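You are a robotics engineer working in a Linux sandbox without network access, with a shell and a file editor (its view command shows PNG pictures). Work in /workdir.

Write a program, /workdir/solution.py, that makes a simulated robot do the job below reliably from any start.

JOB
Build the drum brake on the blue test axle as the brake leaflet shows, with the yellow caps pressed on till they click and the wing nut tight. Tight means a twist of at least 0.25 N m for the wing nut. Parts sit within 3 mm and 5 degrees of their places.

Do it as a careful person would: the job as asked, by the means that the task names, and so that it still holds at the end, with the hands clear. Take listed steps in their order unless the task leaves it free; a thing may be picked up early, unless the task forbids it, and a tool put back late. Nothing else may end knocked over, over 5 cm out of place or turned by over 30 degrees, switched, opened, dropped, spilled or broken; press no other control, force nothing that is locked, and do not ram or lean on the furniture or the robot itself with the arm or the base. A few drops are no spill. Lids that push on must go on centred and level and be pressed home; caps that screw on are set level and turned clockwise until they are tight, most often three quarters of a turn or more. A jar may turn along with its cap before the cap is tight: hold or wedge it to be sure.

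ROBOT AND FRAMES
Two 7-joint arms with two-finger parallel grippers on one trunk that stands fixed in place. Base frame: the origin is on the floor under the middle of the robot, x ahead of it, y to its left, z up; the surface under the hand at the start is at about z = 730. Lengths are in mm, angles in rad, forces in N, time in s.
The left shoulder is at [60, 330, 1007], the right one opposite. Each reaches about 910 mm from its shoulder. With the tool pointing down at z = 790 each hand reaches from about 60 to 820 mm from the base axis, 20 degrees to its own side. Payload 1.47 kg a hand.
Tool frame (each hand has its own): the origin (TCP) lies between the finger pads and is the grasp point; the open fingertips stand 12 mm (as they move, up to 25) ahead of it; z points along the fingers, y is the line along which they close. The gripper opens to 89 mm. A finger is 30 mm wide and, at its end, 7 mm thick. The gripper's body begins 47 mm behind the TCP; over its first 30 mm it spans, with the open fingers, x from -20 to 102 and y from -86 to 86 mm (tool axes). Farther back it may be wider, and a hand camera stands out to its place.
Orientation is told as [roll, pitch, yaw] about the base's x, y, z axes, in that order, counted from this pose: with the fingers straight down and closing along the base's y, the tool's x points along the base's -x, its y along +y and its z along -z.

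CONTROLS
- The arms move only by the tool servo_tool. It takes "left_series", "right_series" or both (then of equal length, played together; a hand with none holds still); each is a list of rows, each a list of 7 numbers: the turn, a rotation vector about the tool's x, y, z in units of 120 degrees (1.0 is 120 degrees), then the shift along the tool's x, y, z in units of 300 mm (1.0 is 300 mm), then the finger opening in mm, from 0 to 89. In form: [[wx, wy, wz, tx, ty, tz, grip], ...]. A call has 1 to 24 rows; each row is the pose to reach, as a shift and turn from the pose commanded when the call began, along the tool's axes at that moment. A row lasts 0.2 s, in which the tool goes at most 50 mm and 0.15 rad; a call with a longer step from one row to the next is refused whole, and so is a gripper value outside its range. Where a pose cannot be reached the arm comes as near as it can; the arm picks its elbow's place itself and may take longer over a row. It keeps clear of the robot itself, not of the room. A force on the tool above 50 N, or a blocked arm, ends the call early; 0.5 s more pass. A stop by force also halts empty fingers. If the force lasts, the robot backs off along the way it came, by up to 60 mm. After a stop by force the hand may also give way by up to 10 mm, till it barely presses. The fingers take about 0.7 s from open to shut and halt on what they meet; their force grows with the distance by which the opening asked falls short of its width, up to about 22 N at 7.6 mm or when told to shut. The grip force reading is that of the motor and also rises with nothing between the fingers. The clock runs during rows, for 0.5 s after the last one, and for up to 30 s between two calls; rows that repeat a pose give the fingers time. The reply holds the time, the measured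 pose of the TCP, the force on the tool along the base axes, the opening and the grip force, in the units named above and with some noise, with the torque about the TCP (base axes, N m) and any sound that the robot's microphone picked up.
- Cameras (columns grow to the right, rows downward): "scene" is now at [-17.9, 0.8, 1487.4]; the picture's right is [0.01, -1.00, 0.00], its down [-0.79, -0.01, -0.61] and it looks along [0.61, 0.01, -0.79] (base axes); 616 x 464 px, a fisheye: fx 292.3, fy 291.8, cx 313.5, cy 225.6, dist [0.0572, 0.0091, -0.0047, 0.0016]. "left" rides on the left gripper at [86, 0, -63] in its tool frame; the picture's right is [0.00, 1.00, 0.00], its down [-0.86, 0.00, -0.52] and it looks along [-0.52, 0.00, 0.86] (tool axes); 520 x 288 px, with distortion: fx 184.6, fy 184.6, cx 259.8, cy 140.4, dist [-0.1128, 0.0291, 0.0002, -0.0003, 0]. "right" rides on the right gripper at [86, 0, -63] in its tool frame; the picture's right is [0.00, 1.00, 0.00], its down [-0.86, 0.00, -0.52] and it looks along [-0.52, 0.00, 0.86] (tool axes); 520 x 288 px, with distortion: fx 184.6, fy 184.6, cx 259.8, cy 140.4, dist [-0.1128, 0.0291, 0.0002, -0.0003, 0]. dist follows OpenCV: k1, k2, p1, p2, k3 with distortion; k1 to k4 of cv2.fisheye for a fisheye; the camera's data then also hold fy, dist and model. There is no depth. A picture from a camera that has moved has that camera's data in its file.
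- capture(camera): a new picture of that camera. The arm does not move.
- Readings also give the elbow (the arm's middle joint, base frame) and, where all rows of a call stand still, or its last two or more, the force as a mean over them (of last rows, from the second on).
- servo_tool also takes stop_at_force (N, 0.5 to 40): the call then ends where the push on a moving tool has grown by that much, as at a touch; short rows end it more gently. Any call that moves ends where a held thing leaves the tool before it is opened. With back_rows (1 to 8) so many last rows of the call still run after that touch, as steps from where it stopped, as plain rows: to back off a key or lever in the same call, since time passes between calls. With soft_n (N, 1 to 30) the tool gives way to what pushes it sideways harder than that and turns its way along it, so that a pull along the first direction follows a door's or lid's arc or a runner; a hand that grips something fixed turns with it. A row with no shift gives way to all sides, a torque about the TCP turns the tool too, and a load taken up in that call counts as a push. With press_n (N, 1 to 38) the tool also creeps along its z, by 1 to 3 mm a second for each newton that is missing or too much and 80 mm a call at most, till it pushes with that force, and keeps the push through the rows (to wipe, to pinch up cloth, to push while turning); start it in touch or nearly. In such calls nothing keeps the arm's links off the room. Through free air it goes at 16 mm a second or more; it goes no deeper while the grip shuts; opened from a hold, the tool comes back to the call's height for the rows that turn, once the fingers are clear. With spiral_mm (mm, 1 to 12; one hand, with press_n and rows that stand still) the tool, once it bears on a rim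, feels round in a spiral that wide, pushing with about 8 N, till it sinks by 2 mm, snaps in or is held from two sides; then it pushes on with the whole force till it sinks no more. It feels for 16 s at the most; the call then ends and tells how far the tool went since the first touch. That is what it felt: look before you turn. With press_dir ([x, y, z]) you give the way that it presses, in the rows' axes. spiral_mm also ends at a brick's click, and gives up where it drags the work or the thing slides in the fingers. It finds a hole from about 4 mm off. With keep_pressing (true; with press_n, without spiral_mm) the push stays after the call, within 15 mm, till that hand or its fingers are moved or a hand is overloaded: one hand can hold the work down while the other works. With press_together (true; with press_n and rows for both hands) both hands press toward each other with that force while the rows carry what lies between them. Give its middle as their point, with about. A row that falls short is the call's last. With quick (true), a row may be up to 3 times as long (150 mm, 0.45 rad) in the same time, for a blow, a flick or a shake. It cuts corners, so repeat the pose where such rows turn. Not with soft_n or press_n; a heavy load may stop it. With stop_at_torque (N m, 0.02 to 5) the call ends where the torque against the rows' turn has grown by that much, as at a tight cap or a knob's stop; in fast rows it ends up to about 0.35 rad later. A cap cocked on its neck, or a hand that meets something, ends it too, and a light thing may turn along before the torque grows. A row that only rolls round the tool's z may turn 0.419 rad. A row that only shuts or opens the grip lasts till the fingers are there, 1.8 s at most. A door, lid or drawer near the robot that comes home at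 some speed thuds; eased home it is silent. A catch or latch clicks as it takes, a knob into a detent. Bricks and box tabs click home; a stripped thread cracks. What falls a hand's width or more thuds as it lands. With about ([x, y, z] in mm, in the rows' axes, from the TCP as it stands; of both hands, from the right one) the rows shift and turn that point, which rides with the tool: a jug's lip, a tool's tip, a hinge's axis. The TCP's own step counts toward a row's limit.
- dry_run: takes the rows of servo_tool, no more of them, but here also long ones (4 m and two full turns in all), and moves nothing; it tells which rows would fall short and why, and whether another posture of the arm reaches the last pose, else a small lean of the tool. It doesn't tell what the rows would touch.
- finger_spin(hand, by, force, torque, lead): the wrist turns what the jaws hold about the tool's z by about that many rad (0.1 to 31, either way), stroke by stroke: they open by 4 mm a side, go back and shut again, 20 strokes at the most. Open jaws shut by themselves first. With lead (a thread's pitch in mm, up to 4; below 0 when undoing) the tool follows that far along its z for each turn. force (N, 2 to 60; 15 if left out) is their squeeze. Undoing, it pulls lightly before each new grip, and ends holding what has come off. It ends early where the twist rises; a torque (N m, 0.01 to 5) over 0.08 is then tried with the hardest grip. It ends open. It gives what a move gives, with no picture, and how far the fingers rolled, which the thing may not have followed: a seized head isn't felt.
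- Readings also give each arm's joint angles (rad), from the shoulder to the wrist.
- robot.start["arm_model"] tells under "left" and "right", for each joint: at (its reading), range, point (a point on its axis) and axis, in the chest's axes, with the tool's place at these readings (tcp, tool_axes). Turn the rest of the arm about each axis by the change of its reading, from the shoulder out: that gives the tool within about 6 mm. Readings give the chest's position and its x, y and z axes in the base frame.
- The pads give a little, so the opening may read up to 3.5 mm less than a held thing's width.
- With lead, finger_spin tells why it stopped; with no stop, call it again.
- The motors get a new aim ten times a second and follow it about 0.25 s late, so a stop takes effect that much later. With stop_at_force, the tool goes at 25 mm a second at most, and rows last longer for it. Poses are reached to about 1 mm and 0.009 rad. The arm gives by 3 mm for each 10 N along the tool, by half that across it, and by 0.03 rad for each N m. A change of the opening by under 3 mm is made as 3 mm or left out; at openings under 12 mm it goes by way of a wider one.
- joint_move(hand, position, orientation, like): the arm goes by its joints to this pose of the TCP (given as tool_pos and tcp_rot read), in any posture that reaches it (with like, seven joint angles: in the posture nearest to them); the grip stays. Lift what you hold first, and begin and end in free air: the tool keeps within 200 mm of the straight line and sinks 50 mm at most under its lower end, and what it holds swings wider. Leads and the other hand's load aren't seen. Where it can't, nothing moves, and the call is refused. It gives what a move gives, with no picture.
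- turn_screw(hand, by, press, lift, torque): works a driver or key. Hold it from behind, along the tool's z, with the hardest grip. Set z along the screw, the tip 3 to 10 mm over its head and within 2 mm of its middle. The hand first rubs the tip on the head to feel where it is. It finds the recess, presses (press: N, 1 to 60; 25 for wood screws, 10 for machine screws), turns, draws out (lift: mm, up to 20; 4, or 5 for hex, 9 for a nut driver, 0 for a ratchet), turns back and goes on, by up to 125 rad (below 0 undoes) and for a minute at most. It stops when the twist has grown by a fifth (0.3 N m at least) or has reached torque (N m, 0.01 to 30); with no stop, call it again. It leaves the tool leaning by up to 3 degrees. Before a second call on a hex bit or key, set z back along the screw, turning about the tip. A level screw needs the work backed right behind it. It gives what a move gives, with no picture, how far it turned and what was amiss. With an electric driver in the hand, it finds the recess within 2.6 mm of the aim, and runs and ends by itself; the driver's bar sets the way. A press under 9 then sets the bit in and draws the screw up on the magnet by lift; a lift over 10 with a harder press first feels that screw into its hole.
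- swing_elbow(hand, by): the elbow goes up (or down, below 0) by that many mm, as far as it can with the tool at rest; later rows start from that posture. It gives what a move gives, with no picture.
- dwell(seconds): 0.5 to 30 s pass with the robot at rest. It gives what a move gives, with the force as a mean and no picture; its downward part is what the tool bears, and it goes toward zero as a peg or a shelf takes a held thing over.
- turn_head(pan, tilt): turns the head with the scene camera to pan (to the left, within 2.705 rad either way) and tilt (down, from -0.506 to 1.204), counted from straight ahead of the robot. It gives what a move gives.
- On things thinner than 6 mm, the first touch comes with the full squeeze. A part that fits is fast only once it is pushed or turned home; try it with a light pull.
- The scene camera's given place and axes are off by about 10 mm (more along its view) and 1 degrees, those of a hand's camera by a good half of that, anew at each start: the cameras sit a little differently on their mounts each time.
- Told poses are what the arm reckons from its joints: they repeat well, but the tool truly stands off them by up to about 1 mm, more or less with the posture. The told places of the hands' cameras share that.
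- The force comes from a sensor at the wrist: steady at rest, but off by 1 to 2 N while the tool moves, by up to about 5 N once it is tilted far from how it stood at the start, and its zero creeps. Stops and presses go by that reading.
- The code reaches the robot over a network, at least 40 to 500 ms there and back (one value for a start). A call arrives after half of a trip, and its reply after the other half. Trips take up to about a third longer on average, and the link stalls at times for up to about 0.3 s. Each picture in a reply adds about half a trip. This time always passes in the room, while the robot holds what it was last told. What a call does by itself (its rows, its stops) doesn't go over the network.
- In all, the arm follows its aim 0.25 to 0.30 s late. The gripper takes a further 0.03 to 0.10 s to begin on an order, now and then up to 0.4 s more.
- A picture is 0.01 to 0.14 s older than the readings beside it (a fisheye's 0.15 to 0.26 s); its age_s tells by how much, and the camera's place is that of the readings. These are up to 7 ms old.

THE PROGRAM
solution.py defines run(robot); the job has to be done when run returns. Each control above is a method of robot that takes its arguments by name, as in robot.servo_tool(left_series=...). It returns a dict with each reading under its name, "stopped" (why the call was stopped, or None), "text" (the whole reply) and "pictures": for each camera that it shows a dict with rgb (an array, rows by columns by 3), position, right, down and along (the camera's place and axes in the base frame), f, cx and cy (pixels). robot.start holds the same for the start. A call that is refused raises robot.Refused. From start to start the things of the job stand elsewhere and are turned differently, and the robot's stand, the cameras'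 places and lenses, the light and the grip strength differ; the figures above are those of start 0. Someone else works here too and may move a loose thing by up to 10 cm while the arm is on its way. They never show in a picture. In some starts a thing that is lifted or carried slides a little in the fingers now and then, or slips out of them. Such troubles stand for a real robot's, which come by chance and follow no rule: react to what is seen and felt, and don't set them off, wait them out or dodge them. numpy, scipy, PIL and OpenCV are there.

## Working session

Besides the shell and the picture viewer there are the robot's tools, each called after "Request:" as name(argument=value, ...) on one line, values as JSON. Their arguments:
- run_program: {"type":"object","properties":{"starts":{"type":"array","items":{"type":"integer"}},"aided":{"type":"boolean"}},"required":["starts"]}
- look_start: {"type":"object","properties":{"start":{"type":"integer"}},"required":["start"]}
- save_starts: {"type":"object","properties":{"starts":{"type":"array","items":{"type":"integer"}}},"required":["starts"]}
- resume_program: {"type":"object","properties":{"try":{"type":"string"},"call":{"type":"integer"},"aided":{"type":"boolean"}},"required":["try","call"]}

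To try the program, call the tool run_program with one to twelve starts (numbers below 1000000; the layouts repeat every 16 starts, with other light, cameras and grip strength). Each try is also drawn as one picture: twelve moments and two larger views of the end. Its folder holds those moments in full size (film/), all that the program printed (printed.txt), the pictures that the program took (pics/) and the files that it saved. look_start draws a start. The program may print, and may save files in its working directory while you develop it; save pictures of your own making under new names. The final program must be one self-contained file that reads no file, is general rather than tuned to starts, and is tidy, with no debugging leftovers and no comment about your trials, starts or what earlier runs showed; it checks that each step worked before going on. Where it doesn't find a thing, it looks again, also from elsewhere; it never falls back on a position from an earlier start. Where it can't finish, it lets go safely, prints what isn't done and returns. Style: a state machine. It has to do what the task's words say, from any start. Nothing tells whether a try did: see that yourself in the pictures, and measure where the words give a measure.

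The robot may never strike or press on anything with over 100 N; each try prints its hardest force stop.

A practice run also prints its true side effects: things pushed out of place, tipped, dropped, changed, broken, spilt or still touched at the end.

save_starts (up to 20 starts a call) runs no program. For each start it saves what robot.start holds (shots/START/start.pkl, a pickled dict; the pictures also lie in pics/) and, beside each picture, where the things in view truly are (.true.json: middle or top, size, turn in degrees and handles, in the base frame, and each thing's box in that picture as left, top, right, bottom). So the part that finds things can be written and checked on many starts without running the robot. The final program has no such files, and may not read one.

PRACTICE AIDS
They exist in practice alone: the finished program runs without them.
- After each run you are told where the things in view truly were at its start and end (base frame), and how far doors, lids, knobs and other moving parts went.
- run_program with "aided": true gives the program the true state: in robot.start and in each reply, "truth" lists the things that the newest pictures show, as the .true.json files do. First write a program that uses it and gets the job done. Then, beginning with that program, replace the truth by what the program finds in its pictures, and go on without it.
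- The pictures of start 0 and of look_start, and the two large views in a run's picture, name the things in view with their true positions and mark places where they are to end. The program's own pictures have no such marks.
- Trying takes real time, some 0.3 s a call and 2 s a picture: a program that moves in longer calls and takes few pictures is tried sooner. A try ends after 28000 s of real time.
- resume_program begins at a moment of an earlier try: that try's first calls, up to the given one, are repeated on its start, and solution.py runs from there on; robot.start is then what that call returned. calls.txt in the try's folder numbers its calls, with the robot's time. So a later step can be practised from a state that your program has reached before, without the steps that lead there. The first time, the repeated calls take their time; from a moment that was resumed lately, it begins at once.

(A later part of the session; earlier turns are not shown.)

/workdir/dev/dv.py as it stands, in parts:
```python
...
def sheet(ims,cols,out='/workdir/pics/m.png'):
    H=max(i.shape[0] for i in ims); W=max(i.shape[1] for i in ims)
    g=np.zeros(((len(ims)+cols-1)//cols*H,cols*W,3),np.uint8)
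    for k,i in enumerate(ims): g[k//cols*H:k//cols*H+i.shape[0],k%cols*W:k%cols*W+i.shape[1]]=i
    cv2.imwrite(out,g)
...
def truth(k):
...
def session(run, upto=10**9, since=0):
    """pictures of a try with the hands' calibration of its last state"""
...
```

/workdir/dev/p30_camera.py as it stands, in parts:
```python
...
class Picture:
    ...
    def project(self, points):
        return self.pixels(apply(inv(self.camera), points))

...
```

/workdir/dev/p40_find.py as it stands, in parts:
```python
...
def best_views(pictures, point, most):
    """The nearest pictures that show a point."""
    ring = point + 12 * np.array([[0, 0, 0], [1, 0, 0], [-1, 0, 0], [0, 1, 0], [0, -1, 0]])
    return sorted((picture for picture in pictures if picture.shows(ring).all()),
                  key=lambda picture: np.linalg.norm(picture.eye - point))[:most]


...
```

```bash
cd /workdir/dev && cat p20_parts.py p30_camera.py; cat > t23.py <<'E'
from dv import *
S,H,P,g=session('035_start313',117,0)
st=[s for s in S if s['call']==117][0]
T=[T for k,T,t in truth(9) if k=='spring' and T[1,3]>0][0]
V=best_views(P,T[:3,3],9)
ims=[]
for p in V:
    c=p.project(T[:3,3]).astype(int); lo=np.clip(c-[65,50],0,p.size-[130,100])
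    ims.append(cv2.resize(p.raw[lo[1]:lo[1]+100,lo[0]:lo[0]+130,::-1],None,fx=3.2,fy=3.2,interpolation=cv2.INTER_CUBIC))
sheet(ims,3)
E
timeout 300 python3 t23.py
```

```text
# ---------------------------------------------------------------------------
# The things of the job.  The axle's frame has its origin at the foot of the
# axle, x toward the torque pin and y toward the anchor pins.
# ---------------------------------------------------------------------------

TABLE = 730.0
AXLE_TOP = 108.0
TORQUE_PIN = (78.0, 0.0, 0.0)
BUSH = (0.0, -42.0, 0.0)


def anchor(side):
    return np.array([13.0 * side, 42.0, 0.0])


def shoe_shape(side, lining):
    def arc(a, b):
        return (rad(a), rad(b)) if side > 0 else (rad(180 - b), rad(180 - a))

    toe = np.array([(5.2, -50), (13.9, -48.6), (11.2, -33.2), (5.2, -33.2)]) * [side, 1]
    posts = [solid for y in (-22, 22) for solid in (rod('steel', 4.9, 9.3, 13.6, at=(34 * side, y, 0)),
                                                    pin('steel', 2.3, 13.6, 22, at=(34 * side, y, 0)))]
    return Shape(rod('steel', 9.5, 5, 21.8, 4.45, at=anchor(side)),
                 rod('steel', 48, 6, 9.3, 34, arc=arc(-74, 61)),
                 rod('steel', 50.9, 0, 21.7, 48, arc=arc(-74, 57)),
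                 rod(lining, 54.9, 2, 19.7, 50.9, arc=arc(-64, 50)),
                 Slab('steel', toe[::side], 3, 18.8), *posts)


WING = [(11.2, 2), (21, 12), (24.3, 21), (22.4, 25.4), (16.6, 24.8), (9.5, 11)]

SHAPES = {
    'base': Shape(block('blue', -61.1, 91, -56.9, 56.9, 0, 8), rod('blue', 17.7, 8, 29.7),
                  rod('steel', 5.9, 29.7, AXLE_TOP), rod('blue', 7.9, 8, 29.5, at=TORQUE_PIN),
                  pin('steel', 3.9, 29.5, 46.3, at=TORQUE_PIN),
                  *[rod('steel', 5.8, 8, 11.8, at=(x, y, 0)) for x in (-50, 80) for y in (-46, 46)], step=2.5),
    'board': Shape(block('wood', -112, 112, -88, 88, 0, 10), rod('wood', 15, 10, 34, 7, at=(-73.3, 63.2, 0)),
                   *[solid for x, r in ((-38, 3.5), (-12, 3.5), (-88, 4.9))
                     for solid in (rod('wood', r + 3.2, 10, 18, at=(x, 0, 0)), rod('wood', r, 18, 23, at=(x, 0, 0)))],
                   step=2.5),
    'plate': Shape(Turned('steel', [(6.35, 0), (65.8, 0), (65.8, 7.7), (63.6, 7.7), (63.6, 5), (13.8, 5),
                                    (13.8, 16), (6.35, 16)]),
                   rod('brass', 10.7, 0, 6.6, 6.9, at=BUSH), rod('steel', 9.3, 0, 5.5, 4.4, at=TORQUE_PIN),
                   block('steel', 65, 72, -7.7, 7.7, 0, 5.5),
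                   *[solid for side in (-1, 1) for solid in (rod('steel', 7, 5, 10, at=anchor(side)),
                                                             pin('steel', 3.9, 10, 38.4, at=anchor(side)))], step=2.5),
    'cam': Shape(rod('steel', 5.7, 0, 22), rod('steel', 9.7, 22, 23.6), block('steel', -3.8, 3.8, -9.7, 9.7, 23.6, 43.8),
                 step=1.5),
    'leading shoe': shoe_shape(1, 'brown'),
    'trailing shoe': shoe_shape(-1, 'dark'),
    'spring': Shape(rod('brass', 4.7, -23.7, 23.7, R=ry(PI / 2)),
                    *[rod('brass', 5.5, -0.9, 0.9, 3.2, at=(x, 0, 0)) for x in (-34, 34)], step=1.5),
    'link': Shape(block('dark', -6, 6, -6, 6, 0, 2.7), *[rod('dark', 8.5, 0, 2.7, 4.7, at=(x, 0, 0)) for x in (-13, 13)],
                  step=1.5),
    'cap': Shape(Turned('yellow', [(4.2, 0), (7.3, 0), (7.3, 9.6), (6, 11.3), (4.6, 12), (0, 12), (0, 9), (4.2, 9)]),
                 step=1.2),
    'sleeve': Shape(rod('steel', 10.9, 0, 27.8, 6.5), step=1.5),
    'drum': Shape(rod('red', 62.1, 0, 38.8, 56.8), rod('red', 14.9, 33.3, 51.6, 6.5),
                  *[block('red', 13.5, 57.2, -5.5, 5.5, 33.3, 38.7, R=rz(rad(90 + 72 * k))) for k in range(5)], step=2.5),
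    'washer': Shape(rod('brass', 14.8, 0, 2.5, 6.6), step=1.5),
    'nut': Shape(rod('steel', 11.4, 0, 10.9, 6.2), *[Slab('steel', WING, -2, 2, R=rz(a) @ rx(PI / 2)) for a in (0, PI)],
                 step=1.5),
}


def resting(down):
    """The turn that brings a direction of a thing straight down."""
    down = unit(np.array(down, float) + [1e-6, 0, 0])
    return turn(unit(np.cross(down, -UP)) * math.acos(np.clip(-down[2], -1, 1)))


class Kind:
    """What is known of a kind of part.

    It looks the same after 1/spins of a turn (0: any turn) and, with flips, upside down.  downs are its
    directions that may point down at rest.  A grip is a middle, the line of closing and the width;
    bites tell how far past that middle the fingertips may go, the best first.  Let go within the angle
    topple of upright, it falls onto its foot."""

    def __init__(self, name, spins, flips, downs, grips, bites, topple):
        self.topple = topple
        self.name, self.shape, self.spins, self.grips, self.bites = name, SHAPES[name], spins, grips, bites
        self.tone = np.bincount(self.shape.skin[2]).argmax()
        self.rests = [resting(down) for down in downs]
        self.flips = [np.eye(3), rx(PI)][:1 + flips]
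        self.twins = [rz(2 * PI * k / (spins or 24)) @ flip for flip in self.flips for k in range(spins or 24)]

    def about_middle(self, R):
        return pose(self.shape.middle - R @ self.shape.middle, R)

    def apart(self, A, B):
        """How far the points of the part lie apart at two poses, at most, if what looks alike counts as alike."""
        points = self.shape.creases[0][::7] - self.shape.middle
        shift = apply(A, self.shape.middle) - apply(B, self.shape.middle)
        turns = np.array(self.twins)
        if not self.spins:
            turns = np.array([flip @ rz(heading(M[:2, 0] + M[1::-1, 1] * [1, -1]))
                              for flip in self.flips for M in [(B[:3, :3] @ flip).T @ A[:3, :3]]])
        return float(np.linalg.norm(shift + points @ (A[:3, :3] - B[:3, :3] @ turns).swapaxes(1, 2), axis=2).max(1).min())

    def levelled(self, R):
        """The nearest turn at which the part stands on one of its ends."""
        return resting(R[:, 2] * -np.sign(R[2, 2] + 1e-9)) @ R

    def depth(self, R):
        """How far the part reaches below its middle when turned by R."""
        return float(-((self.shape.points - self.shape.middle) @ R[2]).min())

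    def headings(self, rest):
        """The turns about the vertical that make a resting part look different."""
        period = 2 * PI
        if abs(rest[2, 2]) > 0.99:
            period = period / self.spins if self.spins else 0.01
        return [rz(a) @ rest for a in np.linspace(0, period, math.ceil(period * self.shape.radius / 5.5), endpoint=False)]


def round_grips(z, width, step=15, first=0.0):
    return [((0, 0, z), rz(rad(a))[:, 0], width) for a in np.arange(first, 180, step)]


def shoe_grips(side):
    outward = [np.array([side * math.cos(a), math.sin(a), 0]) for a in np.radians([0, -28, 22, -54, 40])]
    return [*[(50.1 * out + z * UP, out, 9.7) for out in outward for z in (17, 1.2)], ((50 * side, 0, 10.85), (0, 0, 1), 21.7)]


UPRIGHT = (0, 0, -1)
KINDS = {kind.name: kind for kind in (
    Kind('plate', 1, False, [UPRIGHT, (0, -0.27, 0.96)], round_grips(12, 27.6, 45, 22.5), (5, 3), 0.6),
    Kind('cam', 2, False, [UPRIGHT, (0.95, 0, 0.3), (0, 1, 0)],
         [((0, 0, 36), (1, 0, 0), 7.6), ((0, 0, 36), (0, 1, 0), 19.4), ((0, 0, 29), (0, 1, 0), 19.4)], (6, 3), 0),
    *[Kind(name, 1, False, [UPRIGHT, UP, (1, 0, 0), (-1, 0, 0)], shoe_grips(side), (2, 4), 1.2)
      for name, side in (('leading shoe', 1), ('trailing shoe', -1))],
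    Kind('spring', 2, True, [UPRIGHT, (0, 0.55, -0.83), (0, -0.55, -0.83)],
         [((0, 0, 0), (1, 0, 0), 79), *[((x, 0, 0), rx(rad(a))[:, 1], 9.4) for x in (0, -14, 14) for a in range(-60, 61, 20)]],
         (3.6,), 0),
    Kind('link', 2, True, [UPRIGHT], [((0, 0, 1.35), (0, 1, 0), 17), ((0, 0, 1.35), (1, 0, 0), 43)], (3.6, 2.3, 1.05), 0.6),
    Kind('cap', 0, False, [UPRIGHT, (1, 0, 0), UP], round_grips(5.5, 14.6), (3, 1.5), 0.45),
    Kind('sleeve', 0, True, [UPRIGHT, (1, 0, 0)], [grip for z in (13.9, 20, 7.8) for grip in round_grips(z, 21.8, 20)], (2, 5), 0.4),
    Kind('drum', 5, False, [UPRIGHT, UP], round_grips(45, 29.8, 18), (5, 3.5), 0.6),
    Kind('washer', 0, True, [UPRIGHT], round_grips(1.25, 29.6), (3.6, 2.2, 0.95), 0.6),
    Kind('nut', 2, False, [UPRIGHT, (0, 0.84, 0.54), (0, 1, 0), UP],
         [*[((0, 0, 6), rz(rad(a))[:, 1], 22.8) for a in (0, -16, 16)], ((0, 0, 21), (1, 0, 0), 48.6)], (3, 1.5), 0.6))}

# The steps of the leaflet.  seat: where the part goes in the axle's frame; catches: the heights above
# that at which it may catch on a pin; fall: from how high it may be let go; lean: how far the tool may lean.
Step = namedtuple('Step', 'name carrier seat catches fall lean')
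STEPS = [Step('plate', 'axle', (0, 0, 30), (78, 16.3), 3, 0.3),
         Step('cam', 'plate', (0, -42, 15), (21.6,), 12, 1.0),
         Step('leading shoe', 'plate', (0, 0, 35), (28.4, 20.8), 4, 0.45),
         Step('trailing shoe', 'plate', (0, 0, 35), (28.4, 20.8), 4, 0.45),
         Step('spring', 'shoes', (0, -22, 50), (), 12, 0.01),
         Step('spring', 'shoes', (0, 22, 50), (), 12, 0.01),
         Step('link', 'plate', (0, 42, 57), (11.4,), 6, 0.25),
         Step('cap', 'plate', (13, 42, 60), (8.4,), 0, 0.45),
         Step('cap', 'plate', (-13, 42, 60), (8.4,), 0, 0.45),
         Step('sleeve', 'axle', (0, 0, 46), (62,), 25, 0.45),
         Step('drum', 'axle', (0, 0, 40), (34.7, 17), 4, 0.3),
         Step('washer', 'axle', (0, 0, 92), (16,), 8, 0.45),
         Step('nut', 'axle', (0, 0, 94.5), (13.5,), 0, 0.01)]
THREAD, PITCH = 10.5, 1.8


# ---------------------------------------------------------------------------
# The gripper, as boxes in the tool's frame.
# ---------------------------------------------------------------------------

LENS = pose([86, 0, -63], Rotation.from_matrix([[0, -0.8556, -0.5177], [1, 0, 0], [0, -0.5177, 0.8556]]).as_matrix())
SIGHT = unit(LENS[:3, :3] @ [0, -0.18, 1])
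STEEP = math.atan2(-SIGHT[0], SIGHT[2])
WIDE = 89.0


def fingertip(opening):
    """How far the fingertips stand ahead of the TCP."""
    return math.sqrt(55 ** 2 - (opening / 2 - 9) ** 2) - 29.9


def finger_boxes(opening):
    tip, pad = fingertip(opening), opening / 2
    layers = ((15, 0, 6.5, 0, 8), (16, 0, 13.3, 8, 41), (16, 0, 20, 41, 48), (16, 0, 27, 48, 55),
              (18, -5, 34, 55, 58), (18, -5, 41, 58, 75))
    return np.array([[(-x, min(side * (pad + y0), side * (pad + y1)), tip - z1),
                      (x, max(side * (pad + y0), side * (pad + y1)), tip - z0)]
                     for x, y0, y1, z0, z1 in layers for side in (-1, 1)])


BODY_BOXES = np.array([[(-24, -52, -77), (30, 52, -46.5)], [(30, -24, -110), (104, 24, -62)],
                       [(-54, -55, -150), (70, 55, -77)], [(-85, -85, -300), (85, 85, -150)],
                       [(-121, -121, -300), (121, 121, -235)]], float)


def box_corners(boxes):
    return np.stack([boxes[:, [i, j, k], [0, 1, 2]] for i in (0, 1) for j in (0, 1) for k in (0, 1)], 1)


# ---------------------------------------------------------------------------
# Pictures and model fitting.
# ---------------------------------------------------------------------------

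BINS = 8
EDGE_WORTH = 12.0
COOL, RUDDY = np.float32([-0.48, 0.88, 0]), np.float32([0.88, 0.48, 0])


def tenths(values):
    return np.rint(10 * values).astype(np.int8)


def bin_of(normals):
    return np.rint(np.arctan2(normals[:, 1], normals[:, 0]) * BINS / PI).astype(int) % BINS


class Picture:
    def __init__(self, data, hand=None):
        self.hand = hand
        self.opening = hand.width if hand else None
        self.told = pose(data['position'], Rotation.from_matrix(
            np.column_stack([data['right'], data['down'], data['along']])).as_matrix())
        self.focal = np.array([data['f'], data.get('fy', data['f'])], float)
        self.centre = np.array([data['cx'], data['cy']], float)
        self.dist = np.array(data['dist'], float)
        self.rgb = cv2.GaussianBlur(np.asarray(data['rgb'], np.float32), (0, 0), 0.6)
        self.size = np.array(self.rgb.shape[1::-1])

    def logs(self):
        """For each pixel: how red, how blue and how bright it is, as logarithms."""
        r, g, b = np.moveaxis(np.log(self.rgb + 4), 2, 0)
        return np.dstack([r - g, b - g, g])

    def colours(self):
        """The logs as they differ from those of the wood nearby, which takes out the cast of sun and shade."""
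        colours = self.logs() - (self.hand.wood if self.hand else wood_colour([self]))
        cool, ruddy = colours @ COOL, colours @ RUDDY
        wood = np.float32((np.abs(cool + 0.02) < 0.16) & (np.abs(ruddy - 0.015) < 0.06) & (colours[..., 2] > -0.7))
        cast = cv2.GaussianBlur(cool * wood, (0, 0), 9) / (cv2.GaussianBlur(wood, (0, 0), 9) + 0.08)
        return colours - cast[..., None] * COOL

    @property
    def camera(self):
        return self.told @ self.hand.mount if self.hand else self.told

    @property
    def eye(self):
        return self.camera[:3, 3]

    @property
    def tool(self):
        return self.told @ inv(LENS)

    def pixels(self, local):
        """Where points given in the axes of a hand's camera show."""
        k1, k2, p1, p2, _ = self.dist
        depth = np.maximum(local[..., 2], 1.0)
        x, y = local[..., 0] / depth, local[..., 1] / depth
        r2 = np.minimum(x * x + y * y, 6.0)
        gain = 1 + k1 * r2 + k2 * r2 * r2
        return self.centre + self.focal * np.stack([x * gain + 2 * p1 * x * y + p2 * (r2 + 2 * x * x),
                                                    y * gain + 2 * p2 * x * y + p1 * (r2 + 2 * y * y)], -1)

    @cached_property
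    def tones(self):
        """For each material, the log of how likely it is to give each pixel, in tenths."""
        red, blue, bright = cv2.split(self.colours())
        likely = np.full((len(TONES), *bright.shape), 0.15, np.float32)
        for layer, streaks in zip(likely, TONES.values()):
            for start, end, width, level, spread, share in streaks:
                u, v, du, dv = red - start[0], blue - start[1], end[0] - start[0], end[1] - start[1]
                along = np.clip((u * du + v * dv) / (du * du + dv * dv), 0, 1)
                miss = ((u - along * du) ** 2 + (v - along * dv) ** 2) / width ** 2 + ((bright - level) / spread) ** 2
                layer += share / (2 * PI * width * spread * (math.hypot(du, dv) + 2.5 * width)) * np.exp(-0.5 * np.minimum(miss, 40))
        return tenths(np.log(likely))

    @cached_property
    def contrasts(self):
        """For each of the BINS directions, what an edge across it is worth near each pixel, in tenths."""
        dx, dy = (cv2.Sobel(self.rgb, cv2.CV_32F, *order, scale=1 / 8) for order in ((1, 0), (0, 1)))
        xx, xy, yy = (dx * dx).sum(2), (dx * dy).sum(2), (dy * dy).sum(2)
        layers = []
        for angle in np.arange(BINS) * PI / BINS:
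            c, s = math.cos(angle), math.sin(angle)
            power = c * c * xx + 2 * c * s * xy + s * s * yy
            layer = power / (power + 50) * (power / (xx + yy + 1e-3)) ** 4
            layers.append(cv2.GaussianBlur(cv2.dilate(layer, np.ones((3, 3))), (0, 0), 0.8) - 0.5 * cv2.blur(layer, (15, 15)))
        return tenths(EDGE_WORTH * (np.array(layers) - 0.3))

    def project(self, points):
        return self.pixels(apply(inv(self.camera), points))

    def rays(self, pixels):
        plain = ((np.asarray(pixels, float) - self.centre) / self.focal).reshape(-1, 1, 2)
        if self.hand:
            flat = cv2.undistortPointsIter(plain, np.eye(3), self.dist, None, None, (cv2.TERM_CRITERIA_COUNT, 30, 0))
        else:
            flat = cv2.fisheye.undistortPoints(plain, np.eye(3), self.dist)
        return unit(np.c_[flat[:, 0], np.ones(len(flat))] @ self.camera[:3, :3].T)

    def on_level(self, pixels, z):
        rays = self.rays(pixels)
        return self.eye + rays * ((z - self.eye[2]) / np.minimum(rays[:, 2:], -0.05))

    @cached_property
    def unmasked(self):
        """The pixels that the hand's own fingers leave free."""
        mask = np.zeros(self.rgb.shape[:2], np.uint8)
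        mask[2:-2, 2:-2] = 1
        for corners in box_corners(finger_boxes(self.opening) + [[-0.5], [0.5]]):
            outline = self.project(apply(self.tool, corners))
            cv2.fillConvexPoly(mask, cv2.convexHull(np.rint(outline).astype(np.int32)), 0)
        return mask > 0

    def lookup(self, image, pixels):
        cells = np.clip(np.rint(pixels).astype(int), 0, self.size - 1)
        return image[cells[..., 1], cells[..., 0]]

    def sees(self, pixels):
        return self.lookup(self.unmasked, pixels)

    def shows(self, points):
        """Which points of the room lie in the picture and clear of the fingers."""
        return self.sees(self.project(points)) & ((points - self.eye) @ self.camera[:3, 2] > 20)

    def hidden(self, points, things):
        hidden = np.zeros(len(points), bool)
        for shape, T in things:
            back = inv(T)
            hidden[~hidden] = shape.hides(apply(back, points[~hidden]), apply(back, self.eye))
        return hidden

    def outline(self, shape, T, others=()):
        """The edges of a thing that show in this picture: points and directions in its own frame."""
        points, tangents = shape.outline(apply(inv(T), self.eye))
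        world = apply(T, points)
        shown = self.shows(world)
        shown[shown] = ~self.hidden(world[shown], others)
        return points[shown], tangents[shown]

    def across(self, T, points, tangents):
        """The pixels of edge points, the edges' normals there and their lengths in pixels for each mm."""
        pixels = self.project(apply(T, points))
        along = (self.project(apply(T, points + 0.1 * tangents)) - pixels) * 10
        return pixels, unit(along) @ [[0, 1], [-1, 0]], np.linalg.norm(along, axis=1)

    def nearest_edges(self, pixels, normals, reach):
        """How far along each normal the likeliest edge lies, and how clear it is."""
        steps = np.arange(-reach - 1, reach + 1.01, 0.25)
        line = pixels[:, None] + steps[:, None] * normals[:, None]
        side = (normals @ [[0, 1], [-1, 0]])[:, None]
        profile = sum(cv2.remap(self.rgb, (line + k * side).astype(np.float32), None, cv2.INTER_LINEAR,
                                borderMode=cv2.BORDER_REPLICATE) for k in (-1, 0, 1)) / 3
        slope = np.linalg.norm(profile[:, 4:] - profile[:, :-4], axis=2)
        before, here, after, steps = slope[:, :-2], slope[:, 1:-1], slope[:, 2:], steps[3:-3]
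        merit = np.where((here >= before) & (here > after), here / (here + 8) * np.exp(-2 * (steps / reach) ** 2), 0)
        best = np.arange(len(pixels)), merit.argmax(1)
        a, b, c = before[best], here[best], after[best]
        offset = steps[best[1]] + 0.25 * np.clip(0.5 * (a - c) / np.minimum(a - 2 * b + c, -1e-6), -1, 1)
        return offset, np.where(merit[best] > 0, b * b / (b * b + 36), 0)


def wood_colour(pictures):
    logs = np.vstack([picture.logs()[::3, ::3].reshape(-1, 3) for picture in pictures])
    warmth = logs[:, 0] - logs[:, 1]
    bright = logs[:, 2] > np.percentile(logs[:, 2], 95) - 1
    return np.median(logs[bright & (warmth > 0.2) & (warmth < 0.95)], 0)


def twist(vector):
    return pose(vector[:3], turn(vector[3:]))


def untwist(T):
    return np.r_[T[:3, 3], turn_vector(T[:3, :3])]


MOUNT_SPREAD = np.array([6, 6, 12, 0.015, 0.015, 0.015])
EDGE_WEIGHT = 1.0


def fit(shape, T, pictures, spread, others=(), reaches=(3, 2, 1.5, 1.5), frame=None, calibrate=None):
    """Moves a thing's pose till its edges lie on those of the pictures.

    spread tells how far it may shift along and turn about the axes of frame (by default the room's, at the
    thing's middle).  With calibrate, that hand's camera mount is fitted along with it."""
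    frame = pose(apply(T, shape.middle)) if frame is None else frame
    held, change = inv(frame) @ T, np.eye(4)
    stiffness = 1 / np.r_[spread, MOUNT_SPREAD] ** 2
    free = 12 if calibrate else 6
    for step, reach in enumerate(reaches):
        pivot = frame @ change
        T = pivot @ held
        if step % 2 == 0:
            outlines = [picture.outline(shape, T, others) for picture in pictures]
        normal = np.diag(stiffness)
        pull = -stiffness * np.r_[untwist(change), untwist(calibrate.mount if calibrate else np.eye(4))]
        for picture, (points, tangents) in zip(pictures, outlines):
            if len(points) < 4:
                continue
            pixels, normals, length = picture.across(T, points, tangents)
            offset, weight = picture.nearest_edges(pixels, normals, reach)
            weight *= EDGE_WEIGHT * np.minimum(1, length * shape.step / 2) / (1 + (2.5 * offset / reach) ** 2)
            local = apply(inv(picture.camera) @ T, points)
            gain = np.column_stack([((picture.pixels(local + 0.01 * axis) - pixels) * normals).sum(1) * 100
                                    for axis in np.eye(3)])
            own = gain @ picture.camera[:3, :3].T @ pivot[:3, :3]
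            slopes = np.hstack([own, np.cross(apply(held, points), own), -gain, -np.cross(local, gain)])
            normal += slopes.T @ (slopes * weight[:, None])
            pull += slopes.T @ (weight * offset)
        move = np.linalg.solve(normal[:free, :free], pull[:free])
        change = change @ twist(move[:6])
        if calibrate:
            calibrate.mount = calibrate.mount @ twist(move[6:])
    return frame @ change @ held
```

View /workdir/pics/m.png

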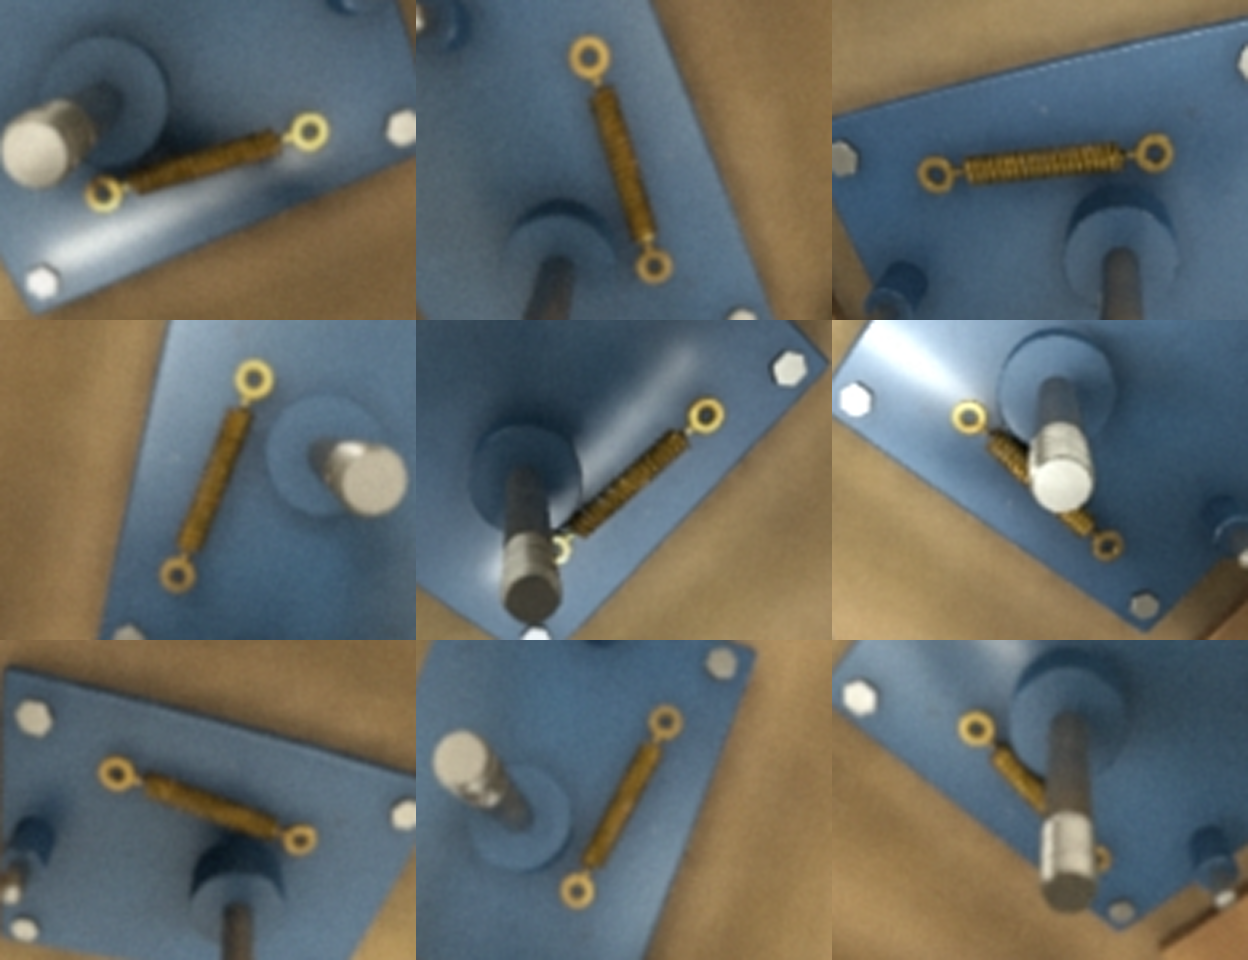

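```bash
cd /workdir/dev && sed -n 280,306p p70_job.py; cat p50_hand.py; grep -n -B14 -A10 "PRINT pick" /workdir/runs/035_start311/trace.txt | cut -c1-220 | grep -v "pic "
```

```text
        return self.inspect if self.part else self.search

    def search(self):
        """Looks for missing parts at the likely places, then over the whole table, then under the drum."""
        self.tries['look'] += 1
        if self.hints:
            near = np.r_[self.hints[0][:2], TABLE + 20]
            self.hints = [hint for hint in self.hints if np.linalg.norm(hint[:2] - near[:2]) > 60]
            self.recognise(self.look_round(near, 225, 4, 0.3), near[:2] - 135, near[:2] + 135)
            if self.missing() and self.from_axle(near) < 140:
                self.search_axle()
            return self.choose
        if not self.again('survey', 3):
            return self.give_up
        if self.tries['survey'] == 2 and self.fitted('drum') and self.undo_to('drum'):
            self.clearing, self.hints = True, [self.axle[:3, 3]]
            return self.choose
        pictures = self.look_round(self.axle[:3, 3] + 40 * UP, 180, 4)
        for hand in sorted(self.hands, key=lambda hand: hand is not self.hand):
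            pictures += self.look_over_table(hand)
        self.board = find_board(self.ground, pictures, self.things()[:1])
        self.hints = self.recognise(pictures, self.axle[:2, 3] - [310, 500], self.axle[:2, 3] + [370, 450])
        self.hints.append(self.axle[:3, 3])
        return self.choose

    def undo_to(self, name):
        """Strikes the last part of this name and all later ones off the list; tells whether they can come off."""


# ---------------------------------------------------------------------------
# One arm with its gripper and camera.
# ---------------------------------------------------------------------------

class Dropped(Exception):
    """The held part has left the fingers."""


class Snag(Exception):
    """A move or a step did not go as planned."""


def lean_of(R):
    """The turn, as a vector, that takes a tool from straight down to where R points it."""
    return unit(np.cross(-UP, R[:, 2])) * math.acos(np.clip(-R[2, 2], -1, 1))


def yaw_of(R):
    return heading(-(turn(-lean_of(R)) @ R)[:, 0])


def rise(T, boxes, points, floor=TABLE):
    """How far boxes in the frame T must go up to be clear above the floor and the points."""
    corners = apply(T, box_corners(boxes)).reshape(-1, 3)
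    low, high = corners.min(0), corners.max(0)
    near = (points[:, 2] > low[2] - 25) & ((points[:, :2] > low[:2]) & (points[:, :2] < high[:2])).all(1)
    local = apply(inv(T), points[near]).astype(np.float32)
    down = np.where(np.abs(T[2, :3]) < 1e-6, 1e-6, -T[2, :3])
    enter, leave = -np.inf, np.inf
    for k in range(3):
        first, last = np.sort(boxes[:, :, k] / down[k], 1).astype(np.float32).T
        start = local[:, k] / np.float32(down[k])
        enter, leave = np.maximum(enter, first[:, None] - start), np.minimum(leave, last[:, None] - start)
    return float(leave[enter < leave].max(initial=max(floor - low[2], -25)))


def grown(boxes, margin):
    return boxes + [[-margin], [margin]]


def cover(points, cell=24):
    """A few boxes that hold all the points between them."""
    columns = np.floor(points[:, :2] / cell).astype(int) @ [1, 1000]
    return np.array([(inside.min(0), inside.max(0)) for column in np.unique(columns) for inside in [points[columns == column]]])


def between(A, B, step, turn_step=0.14):
    """Poses on the straight way from A to B, without A."""
    shift, spin = B[:3, 3] - A[:3, 3], turn_vector(A[:3, :3].T @ B[:3, :3])
    n = max(1, math.ceil(np.linalg.norm(shift) / step), math.ceil(np.linalg.norm(spin) / turn_step))
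    return [pose(A[:3, 3] + shift * k / n, A[:3, :3] @ turn(spin * k / n)) for k in range(1, n + 1)]


class Hand:
    FLANGE, WRIST_OFFSET, ARM = 247.0, 76.0, 649.0

    def __init__(self, robot, side):
        self.robot, self.side = robot, side
        self.sign = 1 if side == 'left' else -1
        self.shoulder = np.array([60.0, 330.0 * self.sign, 1007.0])
        self.home = pose([300, 430 * self.sign, 1020], rz(rad(70 * self.sign)) @ DOWN)
        self.mount, self.wood, self.axle = np.eye(4), None, None
        self.load = self.grasp = self.load_width = None
        self.refused, self.heard, self.idle = [], '', np.zeros((2, 3))
        self.note(robot.start)
        self.aim, self.opening = self.at, min(WIDE, self.width)

    def note(self, reply):
        def reading(name):
            return np.array(reply[f'{self.side}_{name}'], float)

        self.at = pose(reading('tool_pos'), Rotation.from_euler('xyz', reading('tcp_rot')).as_matrix() @ DOWN)
        self.force, self.torque = reading('wrist_force'), reading('ft_torque')
        self.width, self.joints = float(reading('gripper_width')), reading('joint angles')
        self.heard += str(reply.get('heard') or '')

    @property
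    def push(self):
        """The force on the tool, beyond what it bore when it last stood in free air."""
        return self.force - self.idle[0]

    @property
    def wrench(self):
        return self.torque - self.idle[1]

    def look(self):
        return Picture(self.robot.capture(camera=self.side)['pictures'][self.side], self)

    # What the arm can reach.

    def bearing(self, T):
        return heading(T[:3, 3] - self.FLANGE * T[:3, 2] - self.shoulder)

    def wrist_turn(self, T):
        """The last joint's angle: it ends at 0 and at a full turn, where the camera faces the elbow."""
        return (yaw_of(T[:3, :3]) - self.bearing(T)) % (2 * PI)

    def present_turn(self):
        joint = PI + self.sign * self.joints[6]
        return joint + wrap(self.wrist_turn(self.aim) - joint)

    def wound(self, most):
        """Whether the arm has wound away from its natural posture, in which every joint has travel to spare."""
        aside = max(abs(self.joints[0] + self.sign * self.bearing(self.at)), abs(self.joints[2]))
        return aside > most or abs(self.joints[4]) > 1.6 and self.joints[5] < 0

    def slack(self, T):
        """How many mm the arm has to spare at a pose; below 0 where it cannot take it."""
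        if any(np.linalg.norm(T[:2, 3] - other[:2, 3]) < 25 and np.trace(T[:3, :3].T @ other[:3, :3]) > 2.93
               for other in self.refused):
            return -1.0
        arm = T[:3, 3] - self.FLANGE * T[:3, 2] - self.shoulder
        along = arm @ T[:3, 2]
        stretch = math.hypot(np.linalg.norm(arm - along * T[:3, 2]) - self.WRIST_OFFSET, along)
        fold = math.atan2(np.linalg.norm(np.cross(arm, T[:3, 2])), along)
        return min(self.ARM - 8 - stretch, stretch - 150, arm[0] - 60, 600 + self.sign * arm[1],
                   200 * (rad(155) - abs(self.wrist_turn(T) - PI)), 200 * (rad(140) - fold), 200 * (fold - rad(25)))

    def forearm_meets(self, T, points):
        """Whether points stand where the forearm may come down, on its way from the shoulder to a pose."""
        flange = T[:3, 3] - self.FLANGE * T[:3, 2]
        along, aside, _ = ((points - flange) @ rz(heading(self.shoulder - flange))).T
        return bool(((along > 0) & (np.abs(aside) < 110) & (points[:, 2] > flange[2] - 121 + 0.4 * along)).any())

    # Moves.

    def rows(self, poses):
        """The poses as rows for the robot, with turns that run on smoothly past a half turn."""
        rows, last = [], np.zeros(3)
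        for T in poses:
            shift, spin = np.split(untwist(inv(self.aim) @ T), 2)
            last = min(spin, spin - 2 * PI * unit(spin), key=lambda option: np.linalg.norm(option - last))
            rows.append([*map(float, last / rad(120)), *map(float, shift / 300), float(self.opening)])
        return {self.side + '_series': rows}

    def play(self, poses, **options):
        """Goes through the poses; tells whether a stop that was asked for ended it."""
        while poses:
            chunk, poses = poses[:24], poses[24:]
            reply = self.robot.servo_tool(**self.rows(chunk), **options)
            self.note(reply)
            stopped = reply['stopped'] or ''
            self.aim = self.at if stopped else chunk[-1]
            if self.load and ('left the tool' in stopped or self.width < self.load_width - 4.5):
                raise Dropped
            if 'left the tool' in stopped:
                reached = np.argmin([np.linalg.norm(untwist(inv(self.at) @ T) * [1, 1, 1, 100, 100, 100]) for T in chunk])
                poses = between(self.at, chunk[reached], 10.0) + chunk[reached + 1:] + poses
            elif stopped and 'asked' not in stopped and 'spiral_mm' not in options:
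                raise Snag(stopped)
            elif stopped:
                return True
        return False

    def move(self, T, step=40.0, rest=0, **options):
        return self.play(between(self.aim, T, step) + [T] * rest, **options)

    def move_by(self, shift, step=40.0, **options):
        return self.move(shifted(self.aim, shift), step, **options)

    def settle(self, T, step=15.0, within=0.6):
        """Goes to a pose in free air and corrects what is left over."""
        self.move(T, step, rest=1)
        for _ in range(3):
            error, skew = self.at[:3, 3] - T[:3, 3], turn_vector(self.at[:3, :3] @ T[:3, :3].T)
            if np.linalg.norm(error * [1, 1, 0.5]) < within and np.abs(skew).max() < 0.012:
                break
            if np.linalg.norm(error) > 15 or np.linalg.norm(skew) > 0.1:
                self.aim = self.at
                raise Snag('the arm fell short')
            self.aim = pose(T[:3, 3] + np.where(np.abs(error) > 1.5, 1, 0.7) * error,
                            turn(np.where(np.abs(skew) > 0.009, skew, 0)) @ T[:3, :3])
            self.move(T, step, rest=1)
        self.idle = np.array([self.force, self.torque])

    def unwind(self, goal, most):
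        """Raises the elbow of a wound arm, else takes up the natural posture anew; tells whether that was done."""
        if not self.wound(most):
            return False
        self.note(self.robot.swing_elbow(hand=self.side, by=400))
        self.aim = self.at
        natural = [-self.sign * self.bearing(goal), 0, 0, 2.1, 0, 1.3, self.sign * (self.wrist_turn(goal) - PI)]
        for height in (30, 55, 80, 105):
            if not self.wound(most):
                break
            ready = self.shoulder + rz(self.bearing(goal)) @ [420, 0, height]
            self.move_by(UP * max(0, TABLE + 190 - self.aim[2, 3]))
            self.move(pose(ready, self.aim[:3, :3]))
            with suppress(self.robot.Refused):
                self.note(self.robot.joint_move(hand=self.side, position=ready.tolist(), like=natural,
                                                orientation=[0.0, 0.0, yaw_of(goal[:3, :3])]))
            self.aim = self.at
        return not self.wound(most)

    def lower(self, z, step, force):
        """Goes straight down to a height; tells whether something stopped it on the way."""
        return z < self.aim[2, 3] - 0.1 and self.move_by(UP * (z - self.aim[2, 3]), step, rest=1, stop_at_force=force)

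    def bear_down(self, force, rows, **options):
        """Presses straight down with a force, for the time of so many rows."""
        self.play([self.aim] * rows, press_n=force, press_dir=(-self.aim[2, :3]).tolist(), **options)
        self.aim = self.at

    def set_fingers(self, opening):
        self.opening = opening
        self.play([self.aim] * 3)

    def grip(self, width):
        """Grips with full force; the fingers lengthen as they shut, so they go no farther than that takes."""
        self.set_fingers(width - 12 if width > 25 else 0)

    def boxes(self):
        more = cover(apply(self.grasp, self.load.shape.points)) if self.load else finger_boxes(self.opening)
        return np.vstack([finger_boxes(self.width), BODY_BOXES, more])

    def cruise(self, T, boxes, obstacles):
        """The height at which to pass a place: low with a load, which then has not far to fall."""
        if not self.load:
            return T[2, 3] + max(0, rise(T, boxes, obstacles, TABLE + 40))
        low = shifted(T, UP * (TABLE - T[2, 3]))
        return TABLE + rise(low, boxes, obstacles)

    def route(self, goal, obstacles, corners=()):
        """Poses that lead up, over the obstacles and down to the goal, with the wrist turning the way it can."""
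        start = self.aim
        ends = [np.r_[T[:3, 3], lean_of(T[:3, :3]), self.bearing(T) + wrist]
                for T, wrist in ((start, self.present_turn()), (goal, self.wrist_turn(goal)))]
        way = ends[1] - ends[0]
        step, margin = (28.0, 12.0) if self.load else (42.0, 14.0)
        track = np.array([start[:2, 3], *corners, goal[:2, 3]])
        lengths = np.r_[0, np.cumsum(np.linalg.norm(np.diff(track, axis=0), axis=1) + 1e-6)]
        n = max(1, math.ceil(math.hypot(lengths[-1], way[2]) / step), math.ceil(np.linalg.norm(way[3:]) / 0.13))
        stages = np.linspace(*ends, n + 1)
        for k in (0, 1):
            stages[:, k] = np.interp(np.linspace(0, lengths[-1], n + 1), lengths, track[:, k])
        poses = [pose(v[:3], turn(v[3:6]) @ rz(v[6]) @ DOWN) for v in stages]
        boxes = grown(self.boxes(), margin)
        heights = ndimage.maximum_filter1d([self.cruise(T, boxes, obstacles) for T in poses], 3)
        heights[[0, -1]] = np.maximum(heights[[0, -1]], [start[2, 3], goal[2, 3]])
        heights = (heights - step * np.abs(np.subtract.outer(range(n + 1), range(n + 1)))).max(1)
        over = [shifted(T, UP * (z - T[2, 3])) for T, z in zip(poses, heights)]
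        path = between(start, over[0], step / 2) + [over[0]] if heights[0] > start[2, 3] + 1 else []
        for A, B in zip(over, over[1:]):
            path += between(A, B, 48.0, 0.148)
        return path + ([over[-1]] + between(over[-1], goal, step / 2) if heights[-1] > goal[2, 3] + 1 else [])

    def can_follow(self, path):
        picks = sorted({*np.linspace(0, len(path) - 1, 12).astype(int)})
        return 'short' not in self.robot.dry_run(**self.rows([path[k] for k in picks]))['text']

    def reach(self, goal, obstacles, corners=(), winding=None):
        """Goes over the obstacles to the goal, by way of the corners if it can; tells whether it got there.

        An arm that arrives wound by more than winding is sorted out."""
        path = self.route(goal, obstacles, corners)
        if self.can_follow(path):
            self.play(path + [goal] * 2)
            if winding and self.unwind(goal, winding) and not self.is_at(goal):
                return self.reach(goal, obstacles)
            if self.is_at(goal):
                return True
            self.aim = self.at
        elif len(corners) or self.unwind(goal, 0.4):
            return self.reach(goal, obstacles)
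        self.refused.append(goal)
        return False

    def is_at(self, T):
        error = untwist(inv(T) @ self.at)
        return np.linalg.norm(error[:3]) < 12 and np.linalg.norm(error[3:]) < 0.1

    def go(self, goal, obstacles, corners=()):
        if not self.reach(goal, obstacles, corners):
            raise Snag('out of reach')

    def clear_of(self, T, obstacles, margin):
        """The pose, raised as far as the hand and its load need to be clear."""
        return shifted(T, UP * max(0, rise(T, grown(self.boxes(), margin), obstacles)))

    def sight(self, work, target, distance, obstacles, winding):
        """Pictures of a point in the posture that will work on it, so that the arm's own error drops out."""
        pictures = []
        for direction in ((0.2, -0.34, 1), (-0.2, -0.34, 1), (0, 0.08, 1)):
            for shortening in (1, 0.5, 0):
                ray = LENS[:3, :3] @ unit(shortening * np.array(direction) + (1 - shortening) * np.array([0, 0.08, 1]))
                T = self.clear_of(pose(target - work[:3, :3] @ (LENS[:3, 3] + distance * ray), work[:3, :3]), obstacles, 15)
                if self.slack(T) > -6 and self.reach(T, obstacles, winding=winding):
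                    pictures.append(self.look())
                    break
        if not pictures or not self.can_follow([work]):
            self.refused.append(work)
            raise Snag('out of reach')
        return pictures

    def view(self, target, distance, obstacles, stances):
        """Takes a picture of a point from the cheapest stance that the arm can take, or gives None.

        A stance is a cost, the tool's yaw and its pitch; the pitch STEEP looks straight down."""
        present, boxes, choices = self.present_turn(), grown(self.boxes(), 14.0), []
        for cost, yaw, pitch in stances:
            R = rz(yaw) @ ry(pitch) @ DOWN
            T = pose(target - R @ (LENS[:3, 3] + distance * SIGHT), R)
            slack = self.slack(T)
            if slack > 0:
                choices.append((cost + 0.25 * abs(self.wrist_turn(T) - present) + 0.02 * max(0, 30 - slack), T))
        tries = 0
        for _, T in sorted(choices, key=lambda choice: choice[0]):
            if tries < 8 and self.slack(T) > 0 and rise(T, boxes, obstacles, TABLE + 30) <= 0:
                tries += 1
                if self.reach(T, obstacles, winding=1.1):
                    return self.look()
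        return None
412-     near link score 1807 match 0.70 moved 0.5 [ 559.9 -209.4  748.3][ 0.  -0.  90.6]
413-DECIDE #622 t800 cpu110 link 
414-     plan right cost 1.61 w 17 open 31 27 fall 2.9 tool [ 0.   0.  25.4][0. 0. 0.] goal None
415-MEASURE_SEAT #622 t800 cpu111 link 
416-     swing_elbow 625 right None [0.925, 0.674, -0.393, 1.391, 0.271, 1.133, 2.065] [209.0, -166.0, 1206.0] [565.2, 51.4, 880.0] [0.5, 0.5, 0.0] 
420-     axle [509.8   0.3 729.8][  0.   -0.  -89.6] seat [-0.6 41.7 57. ][-0.   0.  -0.2]
421-PICK #633 t809 cpu111 link [ 0.96  0.48 -0.43]
425-     #650 {} 3 [210.5  49.6  48.8] F [0.2 0.2 1.6] M [ -10. -100.  -10.] w 0.0 stopped in row 3 (right hand): the force  
426:   PRINT pick: stopped in row 3 (right hand): the force on the tool passed its limit at 50 N (the readings are from after the stop); the commanded pose is now the measured one
427-RECOVER #650 t824 cpu111 link [ 0.67  0.48 -0.44]
428-CHOOSE #655 t834 cpu111  
429-INSPECT #655 t834 cpu111 link 
431-     swing_elbow 661 right None [0.923, 0.377, -0.707, 2.089, 0.361, 0.845, 0.169] [175.0, -235.0, 1264.9] [531.4, -204.4, 824.8] [0.2, -0.1, 0.8] 
434-     near link score 1855 match 0.73 moved 0.5 [ 560.3 -209.6  748.2][ 0. -0. 90.]
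435-DECIDE #665 t848 cpu112 link 
436-     plan right cost 1.62 w 43 open 57 53 fall 0.0 tool [ 0.  0. 24.][ 0.  0. 90.] goal None
```

```bash
cd /workdir/dev && for k in 311 308 307; do echo == $k; cat /workdir/runs/035_start$k/printed.txt | cut -c1-200; done; grep -c "joint_move" /workdir/runs/035_*/trace.txt; grep -h "^TURN_IN\|^SEAT_SHOE\|^LOSE\|^RECOVER\|^SET_DOWN\|^AUDIT\|^MAKE_ROOM\|^TAKE_BACK" /workdir/runs/035_*/trace.txt | awk '{print $1}' | sort | uniq -c; grep -h "^FINISH" /workdir/runs/035_*/trace.txt
```

```text
== 311
pick: stopped in row 3 (right hand): the force on the tool passed its limit at 50 N (the readings are from after the stop); the commanded pose is now the measured one
wing nut tightened to 0.48 N m
left 0 rss 526 cpu 146 real 1285 13:44
== 308
insert: out of reach
wing nut tightened to 0.57 N m
left 0 rss 506 cpu 133 real 1528 13:49
== 307
pick: the fingers stopped at 0.0 mm
wing nut tightened to 0.48 N m
left 0 rss 506 cpu 134 real 1663 13:51
/workdir/runs/035_start306/trace.txt:2
/workdir/runs/035_start307/trace.txt:5
/workdir/runs/035_start308/trace.txt:4
/workdir/runs/035_start311/trace.txt:2
/workdir/runs/035_start312/trace.txt:1
/workdir/runs/035_start313/trace.txt:9
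/workdir/runs/035_start314/trace.txt:3
/workdir/runs/035_start315/trace.txt:3
      1 AUDIT
      2 MAKE_ROOM
      3 RECOVER
     16 SET_DOWN
      3 TURN_IN_PLACE
FINISH #1074 t1568 cpu129 nut 
FINISH #1224 t1855 cpu134 nut 
FINISH #1183 t1730 cpu133 nut 
FINISH #1206 t1569 cpu146 nut 
FINISH #1175 t1710 cpu204 nut 
FINISH #794 t1056 cpu226  
FINISH #1184 t1684 cpu228 nut 
FINISH #1079 t1526 cpu147 nut 
```

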